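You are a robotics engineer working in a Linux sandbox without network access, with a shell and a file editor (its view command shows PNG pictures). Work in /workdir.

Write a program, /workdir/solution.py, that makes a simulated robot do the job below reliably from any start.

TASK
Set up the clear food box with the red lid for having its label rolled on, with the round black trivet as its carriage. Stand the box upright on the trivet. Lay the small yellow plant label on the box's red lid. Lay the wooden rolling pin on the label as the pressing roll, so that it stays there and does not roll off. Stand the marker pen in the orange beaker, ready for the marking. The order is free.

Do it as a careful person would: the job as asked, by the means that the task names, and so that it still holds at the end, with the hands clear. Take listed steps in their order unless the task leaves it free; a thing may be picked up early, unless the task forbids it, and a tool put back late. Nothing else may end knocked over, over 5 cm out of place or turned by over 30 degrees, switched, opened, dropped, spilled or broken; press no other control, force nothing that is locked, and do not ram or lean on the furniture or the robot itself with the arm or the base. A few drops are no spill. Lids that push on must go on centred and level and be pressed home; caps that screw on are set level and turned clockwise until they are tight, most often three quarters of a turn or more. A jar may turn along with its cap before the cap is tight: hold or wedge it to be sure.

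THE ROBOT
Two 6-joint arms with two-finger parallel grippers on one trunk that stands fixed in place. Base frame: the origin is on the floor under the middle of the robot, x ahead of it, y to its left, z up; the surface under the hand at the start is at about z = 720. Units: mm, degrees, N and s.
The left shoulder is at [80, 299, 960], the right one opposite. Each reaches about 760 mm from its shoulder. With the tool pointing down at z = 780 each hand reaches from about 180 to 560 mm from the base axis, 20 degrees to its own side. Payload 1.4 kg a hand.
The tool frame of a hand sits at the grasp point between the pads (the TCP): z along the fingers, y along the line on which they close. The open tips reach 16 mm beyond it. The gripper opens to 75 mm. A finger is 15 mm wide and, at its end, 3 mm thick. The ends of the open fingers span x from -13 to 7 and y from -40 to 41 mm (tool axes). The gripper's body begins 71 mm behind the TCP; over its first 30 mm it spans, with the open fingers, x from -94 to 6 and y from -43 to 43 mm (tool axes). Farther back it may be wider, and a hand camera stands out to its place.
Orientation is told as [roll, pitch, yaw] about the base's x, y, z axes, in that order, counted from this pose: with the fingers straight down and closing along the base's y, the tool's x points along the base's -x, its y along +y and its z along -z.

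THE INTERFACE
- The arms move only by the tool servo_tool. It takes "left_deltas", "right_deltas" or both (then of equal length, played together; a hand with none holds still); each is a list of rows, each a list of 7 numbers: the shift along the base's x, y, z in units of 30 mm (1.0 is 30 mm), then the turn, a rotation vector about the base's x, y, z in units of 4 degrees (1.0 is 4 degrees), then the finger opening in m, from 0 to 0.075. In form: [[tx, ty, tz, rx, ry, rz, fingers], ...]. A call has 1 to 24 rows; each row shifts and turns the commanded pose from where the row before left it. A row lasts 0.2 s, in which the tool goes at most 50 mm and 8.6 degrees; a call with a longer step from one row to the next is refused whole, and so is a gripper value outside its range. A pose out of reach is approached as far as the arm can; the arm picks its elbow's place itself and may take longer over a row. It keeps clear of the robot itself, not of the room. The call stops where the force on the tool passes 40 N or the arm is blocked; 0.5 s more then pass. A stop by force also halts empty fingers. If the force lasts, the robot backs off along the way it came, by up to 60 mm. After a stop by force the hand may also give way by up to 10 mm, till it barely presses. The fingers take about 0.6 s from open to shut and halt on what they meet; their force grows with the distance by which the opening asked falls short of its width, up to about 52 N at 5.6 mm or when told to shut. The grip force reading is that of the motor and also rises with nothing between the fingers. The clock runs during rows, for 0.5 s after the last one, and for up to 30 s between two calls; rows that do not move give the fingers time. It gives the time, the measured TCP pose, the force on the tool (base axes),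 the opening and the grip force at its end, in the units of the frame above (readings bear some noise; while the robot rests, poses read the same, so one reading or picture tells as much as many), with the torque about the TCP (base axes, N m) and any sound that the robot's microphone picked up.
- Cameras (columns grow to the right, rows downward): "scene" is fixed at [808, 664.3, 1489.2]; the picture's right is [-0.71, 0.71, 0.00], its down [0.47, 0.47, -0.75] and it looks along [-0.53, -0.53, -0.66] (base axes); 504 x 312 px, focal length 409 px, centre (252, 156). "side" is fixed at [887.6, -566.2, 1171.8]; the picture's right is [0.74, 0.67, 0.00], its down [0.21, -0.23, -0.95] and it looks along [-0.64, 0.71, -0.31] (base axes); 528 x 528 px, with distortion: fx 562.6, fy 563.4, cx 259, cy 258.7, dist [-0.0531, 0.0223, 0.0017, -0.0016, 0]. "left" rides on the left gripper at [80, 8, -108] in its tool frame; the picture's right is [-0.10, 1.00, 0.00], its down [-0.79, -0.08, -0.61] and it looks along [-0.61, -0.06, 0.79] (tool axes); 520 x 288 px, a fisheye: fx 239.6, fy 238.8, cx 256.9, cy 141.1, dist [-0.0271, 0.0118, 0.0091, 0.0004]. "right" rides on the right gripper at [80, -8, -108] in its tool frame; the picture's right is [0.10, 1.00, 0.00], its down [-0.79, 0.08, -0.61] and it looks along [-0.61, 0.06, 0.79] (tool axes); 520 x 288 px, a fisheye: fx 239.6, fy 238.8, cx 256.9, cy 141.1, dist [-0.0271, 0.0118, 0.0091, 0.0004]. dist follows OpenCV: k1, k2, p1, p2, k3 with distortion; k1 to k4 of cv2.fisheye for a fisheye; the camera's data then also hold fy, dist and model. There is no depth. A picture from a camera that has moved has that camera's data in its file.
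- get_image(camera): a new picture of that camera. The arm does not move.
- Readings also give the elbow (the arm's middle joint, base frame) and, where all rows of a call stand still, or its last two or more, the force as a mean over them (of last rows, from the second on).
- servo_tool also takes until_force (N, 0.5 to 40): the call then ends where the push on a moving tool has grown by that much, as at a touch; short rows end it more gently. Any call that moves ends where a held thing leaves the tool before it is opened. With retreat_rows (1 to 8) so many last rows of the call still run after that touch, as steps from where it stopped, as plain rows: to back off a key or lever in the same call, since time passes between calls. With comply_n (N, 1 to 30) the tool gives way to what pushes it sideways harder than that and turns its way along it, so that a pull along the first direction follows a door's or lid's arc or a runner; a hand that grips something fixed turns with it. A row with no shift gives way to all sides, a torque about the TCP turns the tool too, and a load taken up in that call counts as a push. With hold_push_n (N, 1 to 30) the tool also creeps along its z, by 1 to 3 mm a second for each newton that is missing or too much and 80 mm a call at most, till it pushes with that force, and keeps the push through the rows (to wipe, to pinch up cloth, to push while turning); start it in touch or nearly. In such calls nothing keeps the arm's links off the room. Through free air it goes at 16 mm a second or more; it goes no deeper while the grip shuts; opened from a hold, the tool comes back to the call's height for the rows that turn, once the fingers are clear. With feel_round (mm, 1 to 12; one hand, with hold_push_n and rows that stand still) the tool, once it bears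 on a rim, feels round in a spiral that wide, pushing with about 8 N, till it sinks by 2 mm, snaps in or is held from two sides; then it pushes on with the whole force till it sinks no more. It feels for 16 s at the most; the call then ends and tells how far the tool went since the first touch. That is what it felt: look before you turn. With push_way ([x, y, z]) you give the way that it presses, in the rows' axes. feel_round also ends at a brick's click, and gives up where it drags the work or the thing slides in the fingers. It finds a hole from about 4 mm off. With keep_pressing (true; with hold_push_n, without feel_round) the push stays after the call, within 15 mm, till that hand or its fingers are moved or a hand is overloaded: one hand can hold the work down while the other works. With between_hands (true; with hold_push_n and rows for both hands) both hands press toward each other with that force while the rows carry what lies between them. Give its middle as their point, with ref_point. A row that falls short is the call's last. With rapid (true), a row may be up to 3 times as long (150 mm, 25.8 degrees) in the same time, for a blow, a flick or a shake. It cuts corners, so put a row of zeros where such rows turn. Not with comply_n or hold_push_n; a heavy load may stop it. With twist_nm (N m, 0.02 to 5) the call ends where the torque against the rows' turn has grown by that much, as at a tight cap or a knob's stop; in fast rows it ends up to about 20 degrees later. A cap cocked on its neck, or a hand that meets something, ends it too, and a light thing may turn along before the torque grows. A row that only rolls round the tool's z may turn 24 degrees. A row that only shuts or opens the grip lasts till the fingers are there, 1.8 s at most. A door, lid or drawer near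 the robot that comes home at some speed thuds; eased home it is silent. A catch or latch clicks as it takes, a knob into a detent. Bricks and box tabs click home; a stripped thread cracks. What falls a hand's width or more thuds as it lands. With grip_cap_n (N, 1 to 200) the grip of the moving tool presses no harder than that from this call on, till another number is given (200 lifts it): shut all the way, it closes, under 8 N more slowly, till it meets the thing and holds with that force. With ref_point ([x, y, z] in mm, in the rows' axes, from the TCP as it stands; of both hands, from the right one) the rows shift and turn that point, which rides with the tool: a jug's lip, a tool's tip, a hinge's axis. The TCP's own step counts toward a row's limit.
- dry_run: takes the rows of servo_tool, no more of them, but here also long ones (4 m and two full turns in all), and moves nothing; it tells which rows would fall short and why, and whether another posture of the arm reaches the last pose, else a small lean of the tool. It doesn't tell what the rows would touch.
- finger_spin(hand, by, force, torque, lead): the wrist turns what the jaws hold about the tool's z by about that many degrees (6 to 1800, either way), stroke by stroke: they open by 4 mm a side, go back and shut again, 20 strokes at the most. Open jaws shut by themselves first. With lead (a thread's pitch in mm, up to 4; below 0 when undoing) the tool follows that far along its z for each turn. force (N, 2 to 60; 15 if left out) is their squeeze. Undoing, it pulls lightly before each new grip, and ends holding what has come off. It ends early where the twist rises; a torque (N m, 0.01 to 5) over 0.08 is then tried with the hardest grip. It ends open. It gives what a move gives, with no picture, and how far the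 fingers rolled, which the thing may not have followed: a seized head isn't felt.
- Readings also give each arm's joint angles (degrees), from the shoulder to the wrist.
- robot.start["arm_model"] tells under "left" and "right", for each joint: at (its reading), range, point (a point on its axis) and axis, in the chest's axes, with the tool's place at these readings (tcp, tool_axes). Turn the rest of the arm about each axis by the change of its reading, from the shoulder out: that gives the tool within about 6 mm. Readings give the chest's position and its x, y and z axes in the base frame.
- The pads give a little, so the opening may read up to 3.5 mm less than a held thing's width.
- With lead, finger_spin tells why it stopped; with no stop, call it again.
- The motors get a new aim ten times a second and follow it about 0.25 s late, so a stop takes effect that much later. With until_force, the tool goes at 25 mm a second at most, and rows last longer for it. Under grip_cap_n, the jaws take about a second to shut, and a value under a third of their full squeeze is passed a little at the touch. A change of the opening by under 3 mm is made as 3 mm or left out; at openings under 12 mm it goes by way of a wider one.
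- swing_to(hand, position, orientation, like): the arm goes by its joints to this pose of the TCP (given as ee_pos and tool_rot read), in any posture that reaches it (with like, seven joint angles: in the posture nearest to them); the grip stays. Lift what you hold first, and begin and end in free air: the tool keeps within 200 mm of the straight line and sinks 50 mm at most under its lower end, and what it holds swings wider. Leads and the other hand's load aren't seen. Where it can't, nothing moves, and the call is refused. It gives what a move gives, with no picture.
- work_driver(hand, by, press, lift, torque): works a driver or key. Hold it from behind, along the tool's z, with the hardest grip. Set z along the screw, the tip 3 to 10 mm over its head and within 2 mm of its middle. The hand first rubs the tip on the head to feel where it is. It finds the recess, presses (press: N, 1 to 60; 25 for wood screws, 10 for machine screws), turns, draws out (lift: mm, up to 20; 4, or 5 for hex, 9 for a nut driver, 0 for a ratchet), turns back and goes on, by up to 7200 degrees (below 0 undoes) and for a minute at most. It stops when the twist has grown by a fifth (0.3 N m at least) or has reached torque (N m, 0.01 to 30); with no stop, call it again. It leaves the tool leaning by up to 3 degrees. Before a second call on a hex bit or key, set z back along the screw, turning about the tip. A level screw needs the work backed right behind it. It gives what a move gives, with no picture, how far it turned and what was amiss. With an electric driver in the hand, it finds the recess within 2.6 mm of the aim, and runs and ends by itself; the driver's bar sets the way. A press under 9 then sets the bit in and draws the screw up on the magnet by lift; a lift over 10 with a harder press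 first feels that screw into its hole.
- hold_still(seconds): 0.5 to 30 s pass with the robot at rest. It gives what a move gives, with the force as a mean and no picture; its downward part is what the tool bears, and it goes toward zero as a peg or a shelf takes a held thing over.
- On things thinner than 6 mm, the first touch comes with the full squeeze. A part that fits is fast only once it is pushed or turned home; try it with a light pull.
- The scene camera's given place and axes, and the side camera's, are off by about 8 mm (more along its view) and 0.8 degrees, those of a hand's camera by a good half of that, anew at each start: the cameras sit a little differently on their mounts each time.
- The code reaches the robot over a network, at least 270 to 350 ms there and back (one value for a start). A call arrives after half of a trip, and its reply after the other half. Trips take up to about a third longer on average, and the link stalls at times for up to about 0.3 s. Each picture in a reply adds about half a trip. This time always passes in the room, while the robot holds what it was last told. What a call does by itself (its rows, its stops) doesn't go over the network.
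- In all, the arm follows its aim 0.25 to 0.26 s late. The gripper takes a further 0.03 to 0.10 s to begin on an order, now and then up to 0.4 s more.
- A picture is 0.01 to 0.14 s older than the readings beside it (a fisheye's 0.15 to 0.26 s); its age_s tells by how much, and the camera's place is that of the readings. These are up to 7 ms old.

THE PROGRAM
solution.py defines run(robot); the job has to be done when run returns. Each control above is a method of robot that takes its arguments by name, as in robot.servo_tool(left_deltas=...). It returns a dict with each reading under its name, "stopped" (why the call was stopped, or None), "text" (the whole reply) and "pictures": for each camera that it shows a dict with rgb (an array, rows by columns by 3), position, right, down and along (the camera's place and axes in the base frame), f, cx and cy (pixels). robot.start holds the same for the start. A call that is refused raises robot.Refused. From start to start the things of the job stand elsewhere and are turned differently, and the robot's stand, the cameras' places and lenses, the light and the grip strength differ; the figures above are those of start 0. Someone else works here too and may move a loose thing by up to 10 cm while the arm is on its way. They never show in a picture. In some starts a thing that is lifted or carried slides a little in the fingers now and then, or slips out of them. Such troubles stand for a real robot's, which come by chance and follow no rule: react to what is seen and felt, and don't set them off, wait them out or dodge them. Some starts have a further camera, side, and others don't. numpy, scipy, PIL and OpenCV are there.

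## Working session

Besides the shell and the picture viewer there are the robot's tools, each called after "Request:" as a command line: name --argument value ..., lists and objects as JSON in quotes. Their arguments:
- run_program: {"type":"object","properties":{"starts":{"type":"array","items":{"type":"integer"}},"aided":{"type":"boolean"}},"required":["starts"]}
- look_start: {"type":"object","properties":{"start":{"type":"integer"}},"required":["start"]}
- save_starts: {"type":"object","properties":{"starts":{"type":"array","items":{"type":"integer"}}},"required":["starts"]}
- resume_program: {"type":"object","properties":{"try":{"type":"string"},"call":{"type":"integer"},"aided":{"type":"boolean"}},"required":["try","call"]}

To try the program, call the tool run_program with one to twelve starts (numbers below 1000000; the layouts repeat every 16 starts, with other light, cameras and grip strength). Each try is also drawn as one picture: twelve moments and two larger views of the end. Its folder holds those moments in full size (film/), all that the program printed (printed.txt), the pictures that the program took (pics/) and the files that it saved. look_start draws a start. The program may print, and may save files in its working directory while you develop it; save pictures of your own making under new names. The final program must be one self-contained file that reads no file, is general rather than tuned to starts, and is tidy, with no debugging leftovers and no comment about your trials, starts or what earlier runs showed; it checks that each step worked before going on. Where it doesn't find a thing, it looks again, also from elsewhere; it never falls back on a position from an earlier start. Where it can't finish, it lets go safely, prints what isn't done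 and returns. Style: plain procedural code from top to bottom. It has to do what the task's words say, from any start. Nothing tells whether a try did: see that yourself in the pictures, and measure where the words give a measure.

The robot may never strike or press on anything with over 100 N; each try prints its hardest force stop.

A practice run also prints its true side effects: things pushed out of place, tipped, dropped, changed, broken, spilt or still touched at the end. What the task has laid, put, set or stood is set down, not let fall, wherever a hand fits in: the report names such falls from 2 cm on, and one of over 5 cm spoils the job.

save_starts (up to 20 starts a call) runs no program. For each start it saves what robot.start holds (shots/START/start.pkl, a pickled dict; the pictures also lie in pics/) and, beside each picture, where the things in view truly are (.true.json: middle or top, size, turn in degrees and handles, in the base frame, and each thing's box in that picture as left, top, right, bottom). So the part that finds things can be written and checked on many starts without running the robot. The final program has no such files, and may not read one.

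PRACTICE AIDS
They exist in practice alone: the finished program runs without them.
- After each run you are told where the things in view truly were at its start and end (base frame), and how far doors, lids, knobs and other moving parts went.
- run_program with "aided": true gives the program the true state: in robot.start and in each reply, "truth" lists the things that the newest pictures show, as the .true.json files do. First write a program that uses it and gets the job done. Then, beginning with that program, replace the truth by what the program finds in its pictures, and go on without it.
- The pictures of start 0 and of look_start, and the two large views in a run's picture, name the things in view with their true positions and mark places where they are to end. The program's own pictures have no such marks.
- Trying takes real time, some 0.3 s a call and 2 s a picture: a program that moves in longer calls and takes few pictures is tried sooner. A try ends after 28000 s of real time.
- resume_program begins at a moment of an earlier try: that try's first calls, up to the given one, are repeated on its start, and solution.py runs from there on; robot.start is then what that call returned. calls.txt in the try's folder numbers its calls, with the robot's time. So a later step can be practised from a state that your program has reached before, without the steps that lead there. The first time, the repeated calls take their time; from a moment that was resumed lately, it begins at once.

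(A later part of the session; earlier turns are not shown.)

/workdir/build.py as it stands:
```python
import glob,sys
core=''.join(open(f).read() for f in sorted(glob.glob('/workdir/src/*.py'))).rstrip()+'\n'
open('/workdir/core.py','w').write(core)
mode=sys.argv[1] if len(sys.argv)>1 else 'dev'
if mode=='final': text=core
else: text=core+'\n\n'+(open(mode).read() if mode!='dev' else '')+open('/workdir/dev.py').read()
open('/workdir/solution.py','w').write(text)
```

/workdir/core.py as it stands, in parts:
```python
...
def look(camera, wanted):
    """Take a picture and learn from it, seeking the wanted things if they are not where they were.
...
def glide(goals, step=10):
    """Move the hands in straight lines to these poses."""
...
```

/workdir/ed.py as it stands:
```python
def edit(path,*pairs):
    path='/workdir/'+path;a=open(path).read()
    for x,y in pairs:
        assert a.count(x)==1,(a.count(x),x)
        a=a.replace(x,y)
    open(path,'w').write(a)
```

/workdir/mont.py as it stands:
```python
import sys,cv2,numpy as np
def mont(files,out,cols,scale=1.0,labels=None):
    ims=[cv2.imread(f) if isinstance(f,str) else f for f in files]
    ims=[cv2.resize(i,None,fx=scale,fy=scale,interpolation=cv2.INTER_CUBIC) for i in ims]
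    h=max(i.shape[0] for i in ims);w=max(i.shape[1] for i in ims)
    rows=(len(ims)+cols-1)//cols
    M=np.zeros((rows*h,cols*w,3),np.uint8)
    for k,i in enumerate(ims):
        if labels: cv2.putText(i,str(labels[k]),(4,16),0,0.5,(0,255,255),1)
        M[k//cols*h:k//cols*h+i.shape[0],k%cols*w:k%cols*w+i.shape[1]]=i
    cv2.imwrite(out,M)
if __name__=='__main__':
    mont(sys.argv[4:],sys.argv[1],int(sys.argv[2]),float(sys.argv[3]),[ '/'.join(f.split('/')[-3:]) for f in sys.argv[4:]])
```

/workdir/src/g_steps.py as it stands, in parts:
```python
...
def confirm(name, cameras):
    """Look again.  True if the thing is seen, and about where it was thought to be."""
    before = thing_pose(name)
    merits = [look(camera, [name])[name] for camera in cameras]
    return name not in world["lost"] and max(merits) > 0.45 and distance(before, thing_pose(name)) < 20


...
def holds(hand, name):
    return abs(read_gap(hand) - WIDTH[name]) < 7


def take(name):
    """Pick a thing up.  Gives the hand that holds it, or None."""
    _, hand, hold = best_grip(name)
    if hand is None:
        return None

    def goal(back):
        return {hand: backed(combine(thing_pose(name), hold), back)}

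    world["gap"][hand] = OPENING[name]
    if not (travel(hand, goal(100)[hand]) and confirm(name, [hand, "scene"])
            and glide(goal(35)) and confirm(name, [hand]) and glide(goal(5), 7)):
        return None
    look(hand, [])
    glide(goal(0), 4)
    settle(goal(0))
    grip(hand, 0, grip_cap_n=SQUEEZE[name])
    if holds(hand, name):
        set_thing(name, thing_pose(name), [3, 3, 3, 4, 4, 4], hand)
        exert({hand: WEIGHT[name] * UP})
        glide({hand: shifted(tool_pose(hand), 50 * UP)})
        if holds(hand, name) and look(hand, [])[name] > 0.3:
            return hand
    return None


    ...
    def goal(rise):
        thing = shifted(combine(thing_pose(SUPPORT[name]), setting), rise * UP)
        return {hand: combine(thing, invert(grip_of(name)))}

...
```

View /workdir/runs/016_start0/film.png

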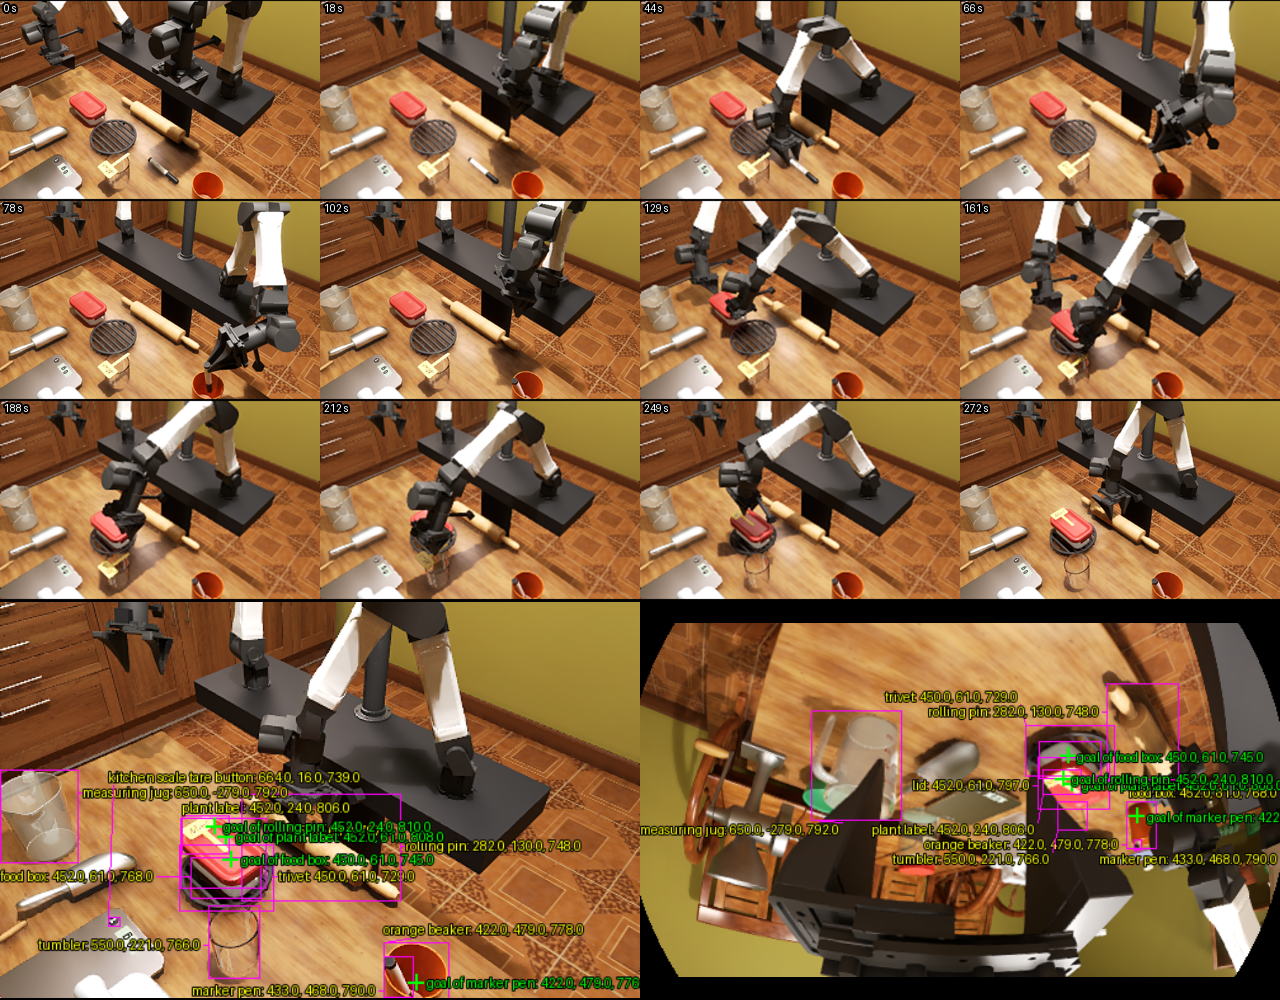

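```bash
cd /workdir && python3 show.py 016_start0 15,26,31,39,112,120,132,149,153 1.2 3; tail -22 runs/016_start4/dev.txt | cut -c1-200
```

```text
#135 look left 0.6s box:0.54[3 1 0] label:0.33[ 3 -4 -13] pen:LOST pin:0.20[3 4 0]
#136 look scene 0.3s box:0.79[3 1 0] trivet:0.88[ 4 2 -1] beaker:0.80[3 4 0] label:0.27[ 3 -7 -10] pen:LOST pin:0.57[3 4 0]
#137 t=223 glide<put  4 l [487.8 -47.4 832. ] F[-4.4  2.8  1.7] gap 10.2 g20  
#138 t=225 glide<settle<put  3 l [489.5 -45.5 827.2] F[-5.4  2.4  1.1] gap 10.2 g20  
#139 t=226 glide<settle<put  2 l [488.4 -47.5 829. ] F[-0.7  1.  -0.2] gap 10.2 g20  
#140 t=227 glide<settle<put  2 l [488.2 -44.6 827.1] F[ 3.5 -1.7  0.3] gap 10.2 g20  
#141 t=230 exert<let_go<put  8 l [488.2 -44.5 827. ] F[ 2.8 -1.8 -0.2] gap 10.2 g19  
#142 t=232 grip<let_go<put  6 l [488.2 -44.3 826.9] F[ 2.2 -1.5 -0.3] gap 15.0 g0  
#143 t=234 grip<let_go<put  6 l [487.3 -44.1 826.1] F[-0.2 -0.2 -0.6] gap 32.0 g0  
#144 t=237 glide<let_go<put  13 l [473.2   1.2 860.6] F[ 3.4 -3.7 -1.7] gap 32.0 g0  
#145 t=243 travel<park<survey  24 l [340.1 335.1 992.5] F[ 2.6 -1.6 -0.1] gap 74.8 g0  
#146 t=244 travel<park<survey  2 l [338.6 335.8 993.2] F[ 3.1 -0.2  2.2] gap 74.8 g0  
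#147 look scene 0.4s box:0.90[2 0 0] trivet:0.93[ 4 1 -1] beaker:0.81[3 3 0] label:0.97[ 3 0 -1] pen:LOST pin:0.91[2 3 0]
#148 look side 0.5s box:0.70[2 0 0] trivet:0.85[ 4 1 -1] beaker:0.64[3 3 0] label:0.96[ 3 0 -1] pen:LOST pin:0.89[3 3 0]
#150 look left 0.6s box:0.88[2 0 0] trivet:0.98[ 4 1 -1] beaker:0.72[3 3 0] label:0.56[ 3 0 -1] pen:LOST pin:0.88[3 3 0]
#152 look right 0.5s box:0.89[2 0 0] trivet:0.83[ 4 1 -1] beaker:1.00[3 3 0] label:0.65[ 3 0 -1] pen:LOST pin:0.89[3 3 0]
#153 t=254 travel<take  21 r [315.4 -41.8 846. ] F[ 0.8 -0.3  2. ] gap 74.8 g0  
#155 look right 0.5s box:0.99[2 1 0] trivet:0.49[ 4 2 -1] label:0.78[ 4 1 -1] pen:LOST pin:0.82[3 4 0]
#156 look scene 0.3s box:0.89[2 1 0] trivet:0.95[ 4 2 -1] beaker:0.81[3 3 0] label:0.96[ 3 1 -1] pen:LOST pin:0.88[3 4 0]
#157 t=259 glide<take  11 r [339.2 -23.9 787.4] F[-3.4 -1.8  1.3] gap 74.8 g0  
#159 look right 0.9s box:0.93[2 1 0] trivet:0.43[ 5 2 -1] label:0.91[4 2 0] pen:LOST pin:0.45[3 4 0]
cpu 44.560138196
```

View /workdir/v/show.png

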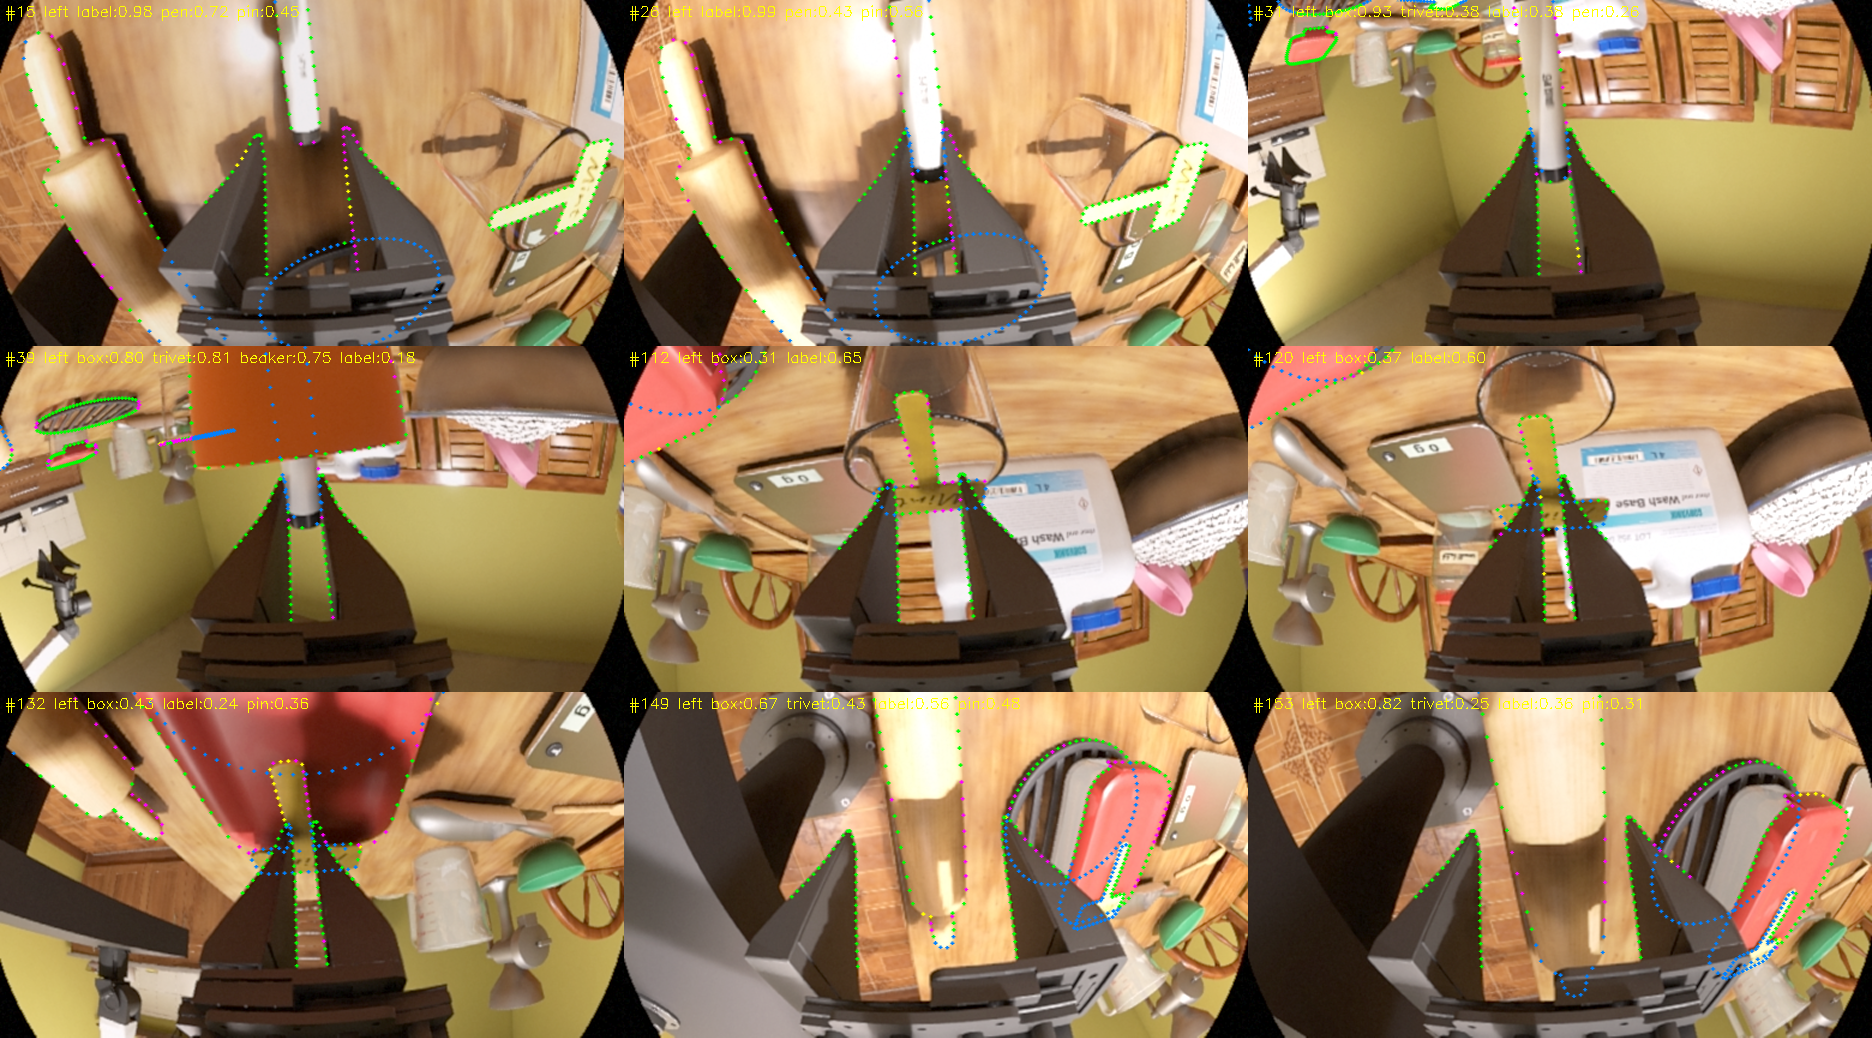

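```bash
cd /workdir && python3 - <<'E'
from ed import edit
edit('src/g_steps.py',('and glide(goal(35)) and confirm(name, [hand]) and','and glide(goal(35)) and confirm(name, [hand, "scene"]) and'),
('if holds(hand, name) and look(hand, [])[name] > 0.3:','if holds(hand, name) and max(look(camera, [])[name] for camera in (hand, "scene")) > 0.3:'))
E
python3 build.py dev
```

```text
(no output)
```

Request:
run_program --starts '[0,4,8,9]' --aided true

```text
start 0: the program ran to its end; ended at 339 s after 196 calls; force stops 0; side effects: none; picture: runs/017_start0/film.png
truly, at the start (base frame, mm): food box middle [440.0, -119.0, 750.0], turned -90.0 degrees; trivet middle [450.0, 61.0, 729.0], turned -90.0 degrees; plant label middle [550.0, 221.0, 813.0], turned -90.0 degrees; lid middle [440.0, -119.0, 779.0], turned -90.0 degrees; rolling pin middle [282.0, 130.0, 748.0], turned 93.0 degrees; marker pen middle [425.0, 305.0, 729.0], turned 90.0 degrees; orange beaker middle [422.0, 479.0, 778.0], turned -23.0 degrees; measuring jug middle [650.0, -279.0, 792.0], turned -110.0 degrees; hand scoop middle [665.0, -114.0, 741.0], turned -4.0 degrees; tumbler middle [550.0, 221.0, 766.0], turned -90.0 degrees; kitchen scale tare button middle [664.0, 16.0, 739.0], slid to -0.0 (shut 0.0, open 2.0)
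truly, at the end (base frame, mm): food box middle [451.0, 59.0, 768.0], turned -90.0 degrees; trivet middle [508.0, 86.0, 729.0], turned -88.0 degrees; plant label middle [452.0, 23.0, 806.0], turned -180.0 degrees; lid middle [451.0, 59.0, 797.0], turned -90.0 degrees; rolling pin middle [451.0, 37.0, 834.0], turned 90.0 degrees; marker pen middle [435.0, 467.0, 790.0], turned 133.0 degrees; orange beaker middle [422.0, 479.0, 778.0], turned -23.0 degrees; tumbler middle [550.0, 221.0, 766.0], turned -90.0 degrees; measuring jug middle [650.0, -279.0, 792.0], turned -110.0 degrees; blue canister cap middle [759.0, 397.0, 907.0], turned -87.0 degrees
truly, parts that move: kitchen scale tare button slides from 0 (shut) to 2 (open) mm: -0 at the start, -0 to -0 on the way, -0 at the end

start 4: the program ran to its end; ended at 319 s after 201 calls; force stops 0; side effects: none; picture: runs/017_start4/film.png
truly, at the start (base frame, mm): food box middle [490.0, -207.0, 750.0], turned -90.0 degrees; trivet middle [500.0, -27.0, 729.0], turned -90.0 degrees; plant label middle [600.0, 133.0, 813.0], turned -90.0 degrees; lid middle [490.0, -207.0, 779.0], turned -90.0 degrees; rolling pin middle [350.0, -17.0, 748.0], turned -90.0 degrees; marker pen middle [439.0, 241.0, 729.0], turned 105.0 degrees; orange beaker middle [508.0, 392.0, 778.0], turned -123.0 degrees; tumbler middle [600.0, 133.0, 766.0], turned -90.0 degrees
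truly, at the end (base frame, mm): food box middle [505.0, -27.0, 768.0], turned -94.0 degrees; trivet middle [500.0, -27.0, 729.0], turned -90.0 degrees; plant label middle [492.0, -61.0, 806.0], turned -163.0 degrees; lid middle [505.0, -27.0, 797.0], turned -94.0 degrees; rolling pin middle [492.0, -49.0, 835.0], turned -95.0 degrees; marker pen middle [514.0, 376.0, 790.0], turned 113.0 degrees; orange beaker middle [508.0, 391.0, 778.0], turned -123.0 degrees; tumbler middle [600.0, 133.0, 766.0], turned -90.0 degrees; measuring jug middle [700.0, -367.0, 792.0], turned -110.0 degrees
truly, parts that move: kitchen scale tare button slides from 0 (shut) to 2 (open) mm: -0 at the start, -0 to -0 on the way, -0 at the end

start 8: the program ran to its end; ended at 360 s after 204 calls; force stops 0; side effects: none; picture: runs/017_start8/film.png
truly, at the start (base frame, mm): food box middle [490.0, -176.0, 750.0], turned -90.0 degrees; trivet middle [500.0, 4.0, 729.0], turned -90.0 degrees; plant label middle [600.0, 164.0, 813.0], turned -90.0 degrees; lid middle [490.0, -176.0, 779.0], turned -90.0 degrees; rolling pin middle [350.0, 14.0, 748.0], turned -90.0 degrees; marker pen middle [455.0, 304.0, 729.0], turned -116.0 degrees; orange beaker middle [638.0, 279.0, 778.0], turned 176.0 degrees; measuring jug middle [700.0, -337.0, 792.0], turned -110.0 degrees; hand scoop middle [715.0, -171.0, 741.0], turned -4.0 degrees; tumbler middle [600.0, 164.0, 766.0], turned -90.0 degrees; kitchen scale tare button middle [714.0, -41.0, 739.0], slid to -0.0 (shut 0.0, open 2.0)
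truly, at the end (base frame, mm): food box middle [495.0, 5.0, 768.0], turned -102.0 degrees; trivet middle [500.0, 4.0, 729.0], turned -90.0 degrees; plant label middle [476.0, -30.0, 806.0], turned -170.0 degrees; lid middle [495.0, 5.0, 797.0], turned -102.0 degrees; rolling pin middle [482.0, -21.0, 835.0], turned -102.0 degrees; marker pen middle [608.0, 283.0, 791.0], turned 3.0 degrees; orange beaker middle [633.0, 279.0, 778.0], turned 176.0 degrees; tumbler middle [600.0, 164.0, 766.0], turned -90.0 degrees; measuring jug middle [700.0, -337.0, 792.0], turned -110.0 degrees
truly, parts that move: kitchen scale tare button slides from 0 (shut) to 2 (open) mm: -0 at the start, -0 to -0 on the way, -0 at the end

start 9: the program ran to its end; ended at 48 s after 23 calls; force stops 0; side effects: none; picture: runs/017_start9/film.png
truly, at the start (base frame, mm): food box middle [440.0, -147.0, 750.0], turned -90.0 degrees; trivet middle [453.0, 48.0, 729.0], turned 1.0 degrees; plant label middle [550.0, 193.0, 813.0], turned -90.0 degrees; lid middle [440.0, -147.0, 779.0], turned -90.0 degrees; rolling pin middle [294.0, 59.0, 748.0], turned 89.0 degrees; marker pen middle [431.0, 263.0, 729.0], turned 82.0 degrees; orange beaker middle [457.0, 422.0, 778.0], turned 93.0 degrees; measuring jug middle [650.0, -307.0, 792.0], turned -110.0 degrees; hand scoop middle [665.0, -142.0, 741.0], turned -4.0 degrees; tumbler middle [550.0, 193.0, 766.0], turned -90.0 degrees; kitchen scale tare button middle [664.0, -12.0, 739.0], slid to -0.0 (shut 0.0, open 2.0)
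truly, at the end (base frame, mm): food box middle [440.0, -147.0, 750.0], turned -90.0 degrees; trivet middle [453.0, 48.0, 729.0], turned 1.0 degrees; plant label middle [550.0, 193.0, 813.0], turned -90.0 degrees; lid middle [440.0, -147.0, 779.0], turned -90.0 degrees; rolling pin middle [294.0, 59.0, 748.0], turned 89.0 degrees; marker pen middle [435.0, 263.0, 729.0], turned 86.0 degrees; orange beaker middle [457.0, 422.0, 778.0], turned 93.0 degrees; tumbler middle [550.0, 193.0, 766.0], turned -90.0 degrees; kitchen scale tare button middle [664.0, -12.0, 739.0], slid to -0.0 (shut 0.0, open 2.0); plastic canister middle [763.0, 292.0, 819.0], turned -87.0 degrees; kitchen scale middle [750.0, 43.0, 729.0], turned -90.0 degrees; measuring jug middle [650.0, -307.0, 792.0], turned -110.0 degrees; blue canister cap middle [759.0, 368.0, 907.0], turned -87.0 degrees; hand scoop middle [665.0, -142.0, 741.0], turned -4.0 degrees
truly, parts that move: kitchen scale tare button slides from 0 (shut) to 2 (open) mm: -0 at the start, -0 to -0 on the way, -0 at the end
```

View /workdir/runs/017_start0/film.png

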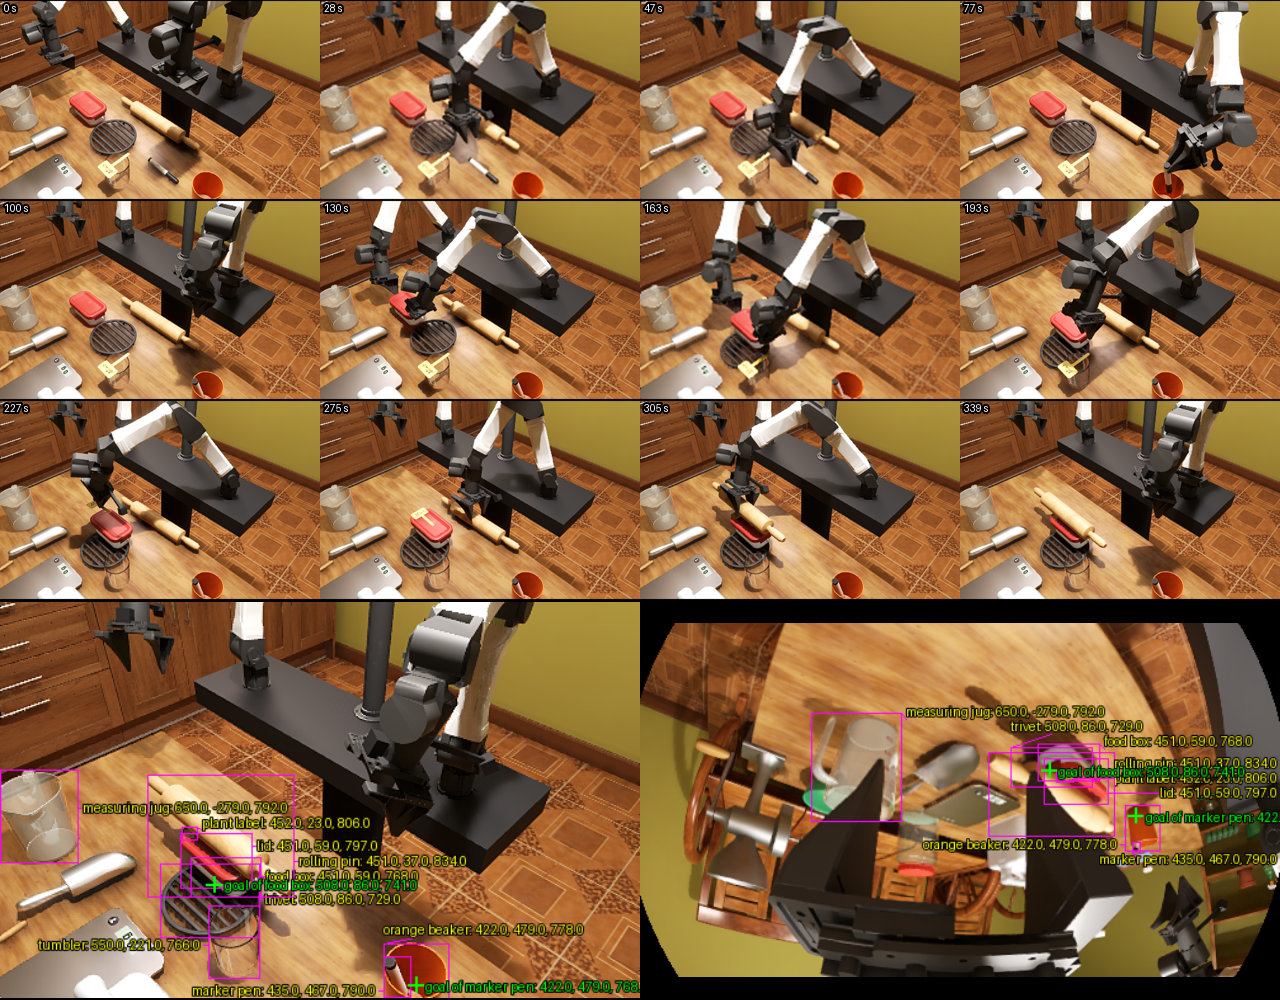

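```bash
cd /workdir && tail -42 runs/017_start0/dev.txt | cut -c1-200; echo; tail -14 runs/017_start9/dev.txt | cut -c1-200
```

```text
#149 look right 0.5s box:0.98[ 7 -4 0] trivet:0.48[ 4 -3 -1] beaker:0.93[ 9 -1 0] label:0.88[ 7 -4 0] pen:LOST pin:0.85[ 7 -1 0]
#150 t=266 travel<take  17 l [264.3 137.  845.2] F[ 0.7 -0.5  1. ] gap 74.9 g0  
#152 look left 0.9s box:0.70[ 6 -3 0] trivet:0.44[ 4 -3 -1] label:0.43[ 7 -4 0] pen:LOST pin:0.50[ 7 -1 0]
#153 look scene 0.3s box:0.86[ 6 -3 0] trivet:0.91[ 5 -3 -1] beaker:0.80[ 9 -1 0] label:0.99[ 7 -4 0] pen:LOST pin:0.92[ 7 -1 0]
#154 t=272 glide<take  11 l [273.8 137.6 782.3] F[-0.2 -0.9  2.4] gap 74.9 g0  
#156 look left 0.8s box:0.88[ 6 -3 0] trivet:0.36[ 6 -3 -1] label:0.29[ 7 -4 0] pen:LOST pin:0.29[ 7 -1 0]
#157 look scene 0.3s box:0.86[ 6 -3 0] trivet:0.90[ 6 -3 -1] beaker:0.79[10 -1 0] label:0.99[ 7 -4 0] pen:LOST pin:0.92[ 7 -1 0]
#158 t=278 glide<take  8 l [279.3 139.2 751.5] F[-0.3 -0.1  1.6] gap 74.9 g0  
#160 look left 0.7s box:0.66[ 6 -3 0] trivet:0.27[ 6 -3 -1] label:0.43[ 7 -4 0] pen:LOST pin:0.23[7 0 0]
#161 t=281 glide<take  3 l [283.2 135.7 747. ] F[-0.7  0.8  1.6] gap 74.9 g0  
#162 t=283 glide<settle<take  3 l [283.6 136.7 747.3] F[-0.9 -0.6  1. ] gap 74.9 g0  
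#163 t=284 glide<settle<take  2 l [281.4 138.  746.8] F[-0.8  0.6  0.8] gap 74.9 g0  
#164 t=286 grip<take {'grip_cap_n': 60} 6 l [280.6 138.  746.8] F[-1.7  2.2  1.1] gap 55.6 g52  
#165 t=289 exert<take  8 l [281.2 138.2 747.1] F[-2.6  1.7 -2.8] gap 55.6 g52  
#166 t=292 glide<take  9 l [280.7 139.1 797.3] F[ 0.6 -0.7 -5.8] gap 55.6 g52  
#168 look left 0.3s box:0.81[ 6 -2 0] trivet:0.41[ 6 -3 -1] label:0.53[ 7 -4 0] pen:LOST
#169 look scene 0.4s box:0.87[ 6 -3 0] trivet:0.95[ 7 -3 -1] beaker:0.80[10 -1 0] label:0.98[ 7 -4 0] pen:LOST pin:0.68[8 0 2]
#170 t=299 travel<put  21 l [449.   40.8 887.3] F[-4.5  4.  -5.7] gap 55.6 g52  
#172 look left 0.2s box:0.29[ 6 -3 0] pen:LOST
#173 look scene 0.4s box:0.83[ 6 -3 0] trivet:0.84[ 7 -3 -1] beaker:0.80[10 -1 0] label:0.58[ 7 -4 0] pen:LOST pin:0.60[ 6 -2 3]
#174 t=304 glide<put  7 l [453.4  41.1 858.6] F[ 4.1 -3.2 -2.2] gap 55.6 g52  
#176 look left 0.2s box:0.30[ 6 -3 0] pen:LOST
#177 look scene 0.5s box:0.72[ 6 -3 0] trivet:0.84[ 7 -2 -1] beaker:0.80[10 -1 0] label:0.19[ 7 -4 0] pen:LOST pin:0.59[ 7 -5 2]
#178 t=308 glide<put  5 l [452.8  44.1 840.1] F[-0.3 -0.6 -3.3] gap 55.6 g52  
#180 look left 0.4s box:0.30[ 6 -3 0] trivet:0.26[ 7 -2 -1] pen:LOST pin:0.15[ 6 -5 2]
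#181 look scene 0.3s box:0.67[ 6 -3 0] trivet:0.89[ 7 -2 -1] beaker:0.80[10 -1 0] pen:LOST pin:0.60[ 6 -7 2]
#182 t=312 glide<put  5 l [453.9  45.6 832.8] F[-0.8  1.  -2.1] gap 55.6 g52  
#183 t=314 glide<settle<put  2 l [454.2  45.7 832.8] F[-4.6  3.7 -2.9] gap 55.6 g52  
#184 t=315 glide<settle<put  2 l [454.8  44.8 833.2] F[-4.7  4.6 -2.2] gap 55.6 g52  
#185 t=316 glide<settle<put  2 l [455.4  44.7 832.6] F[-3.9  2.5  0.4] gap 55.6 g52  
#186 t=319 exert<let_go<put  8 l [455.1  44.4 831.3] F[-2.5  0.2  5. ] gap 55.6 g52  
      text: ['heard: pop']
#187 t=321 grip<let_go<put  6 l [453.9  45.6 825.3] F[-1.   0.4  2.8] gap 59.5 g0  
      text: ['heard: snap']
#188 t=324 grip<let_go<put  6 l [459.3  45.2 828. ] F[-1.1  0.8  2.8] gap 74.5 g0  
#189 t=327 glide<let_go<put  13 l [433.   48.2 873.2] F[-0.3  0.4 -2.1] gap 74.5 g0  
#190 t=333 travel<park<survey  24 l [328.  338.7 988.7] F[ 2.9 -0.1  1.3] gap 74.5 g0  
#191 look scene 0.7s box:0.64[ 7 -2 0] trivet:0.87[ 7 -2 -1] beaker:0.79[10 -1 0] label:0.15[ 6 -3 0] pen:LOST pin:0.67[ 7 -6 0]
#192 look side 1.2s box:0.77[ 7 -2 0] trivet:0.85[ 5 -1 -1] beaker:0.79[10 -1 0] label:0.08[ 6 -3 0] pen:LOST pin:0.45[ 7 -6 0]
#194 look left 0.9s box:0.73[ 7 -2 0] trivet:0.58[ 5 -2 -1] beaker:0.39[10 -1 0] label:0.25[ 6 -3 0] pen:LOST pin:0.48[ 7 -6 0]
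#196 look right 1.1s box:0.74[ 7 -3 0] trivet:0.05[ 5 -2 -1] beaker:0.94[10 -1 0] label:0.20[ 6 -3 0] pen:LOST pin:0.42[ 7 -6 0]
cpu 52.777219744

#8 look right 0.7s box:0.89[-8 2 0] trivet:0.91[-7 3 -1] beaker:0.99[-6 6 -1] pen:0.74[-9 4 0] pin:0.85[-8 2 0]
#9 t=29 travel<take  19 l [404.5 206.1 844.4] F[-0.9  0.5  1.7] gap 39.9 g0  
#11 look left 0.6s trivet:0.64[-6 3 -1] label:0.98[-5 3 0] pen:0.79[-8 4 0] pin:0.33[-7 2 0]
#12 look scene 0.3s box:0.98[-7 1 1] trivet:0.96[-6 3 -1] beaker:0.94[-5 5 -1] label:1.00[-5 3 0] pen:0.97[-8 4 0] pin:0.86[-7 2 0]
#13 t=34 glide<take  10 l [418.6 207.9 788.8] F[-3.7  0.4 -0.1] gap 39.9 g0  
#15 look left 0.9s trivet:0.35[-4 2 -1] label:0.98[-4 3 0] pen:0.71[-6 3 0] pin:0.47[-6 2 0]
#16 look scene 0.3s box:0.98[-6 0 1] trivet:0.96[-4 2 -1] beaker:0.94[-3 5 -1] label:1.00[-4 3 0] pen:0.97[-6 3 0] pin:0.75[-6 2 0]
#17 t=39 glide<take  7 l [427.  212.4 761.8] F[-3.8  1.4  0.7] gap 39.9 g0  
#19 look left 0.6s trivet:0.08[-4 2 -1] label:0.92[-3 3 0] pen:0.48[-6 3 0] pin:0.37[-6 1 0]
#20 t=42 glide<take  3 l [428.5 211.9 758.8] F[ 0.9 -1.4  1.2] gap 39.9 g0  
#21 t=43 glide<settle<take  3 l [423.6 213.3 756.3] F[-0.6 -0.1  1.6] gap 39.9 g0  
#22 t=45 glide<settle<take  2 l [426.8 213.4 757.5] F[-2.4  0.8  0.7] gap 39.9 g0  
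#23 t=48 grip<take {'grip_cap_n': 30} 6 l [430.2 212.6 758.5] F[-1.2  0.1  0.2] gap 0.0 g31  
cpu 17.950677611
```

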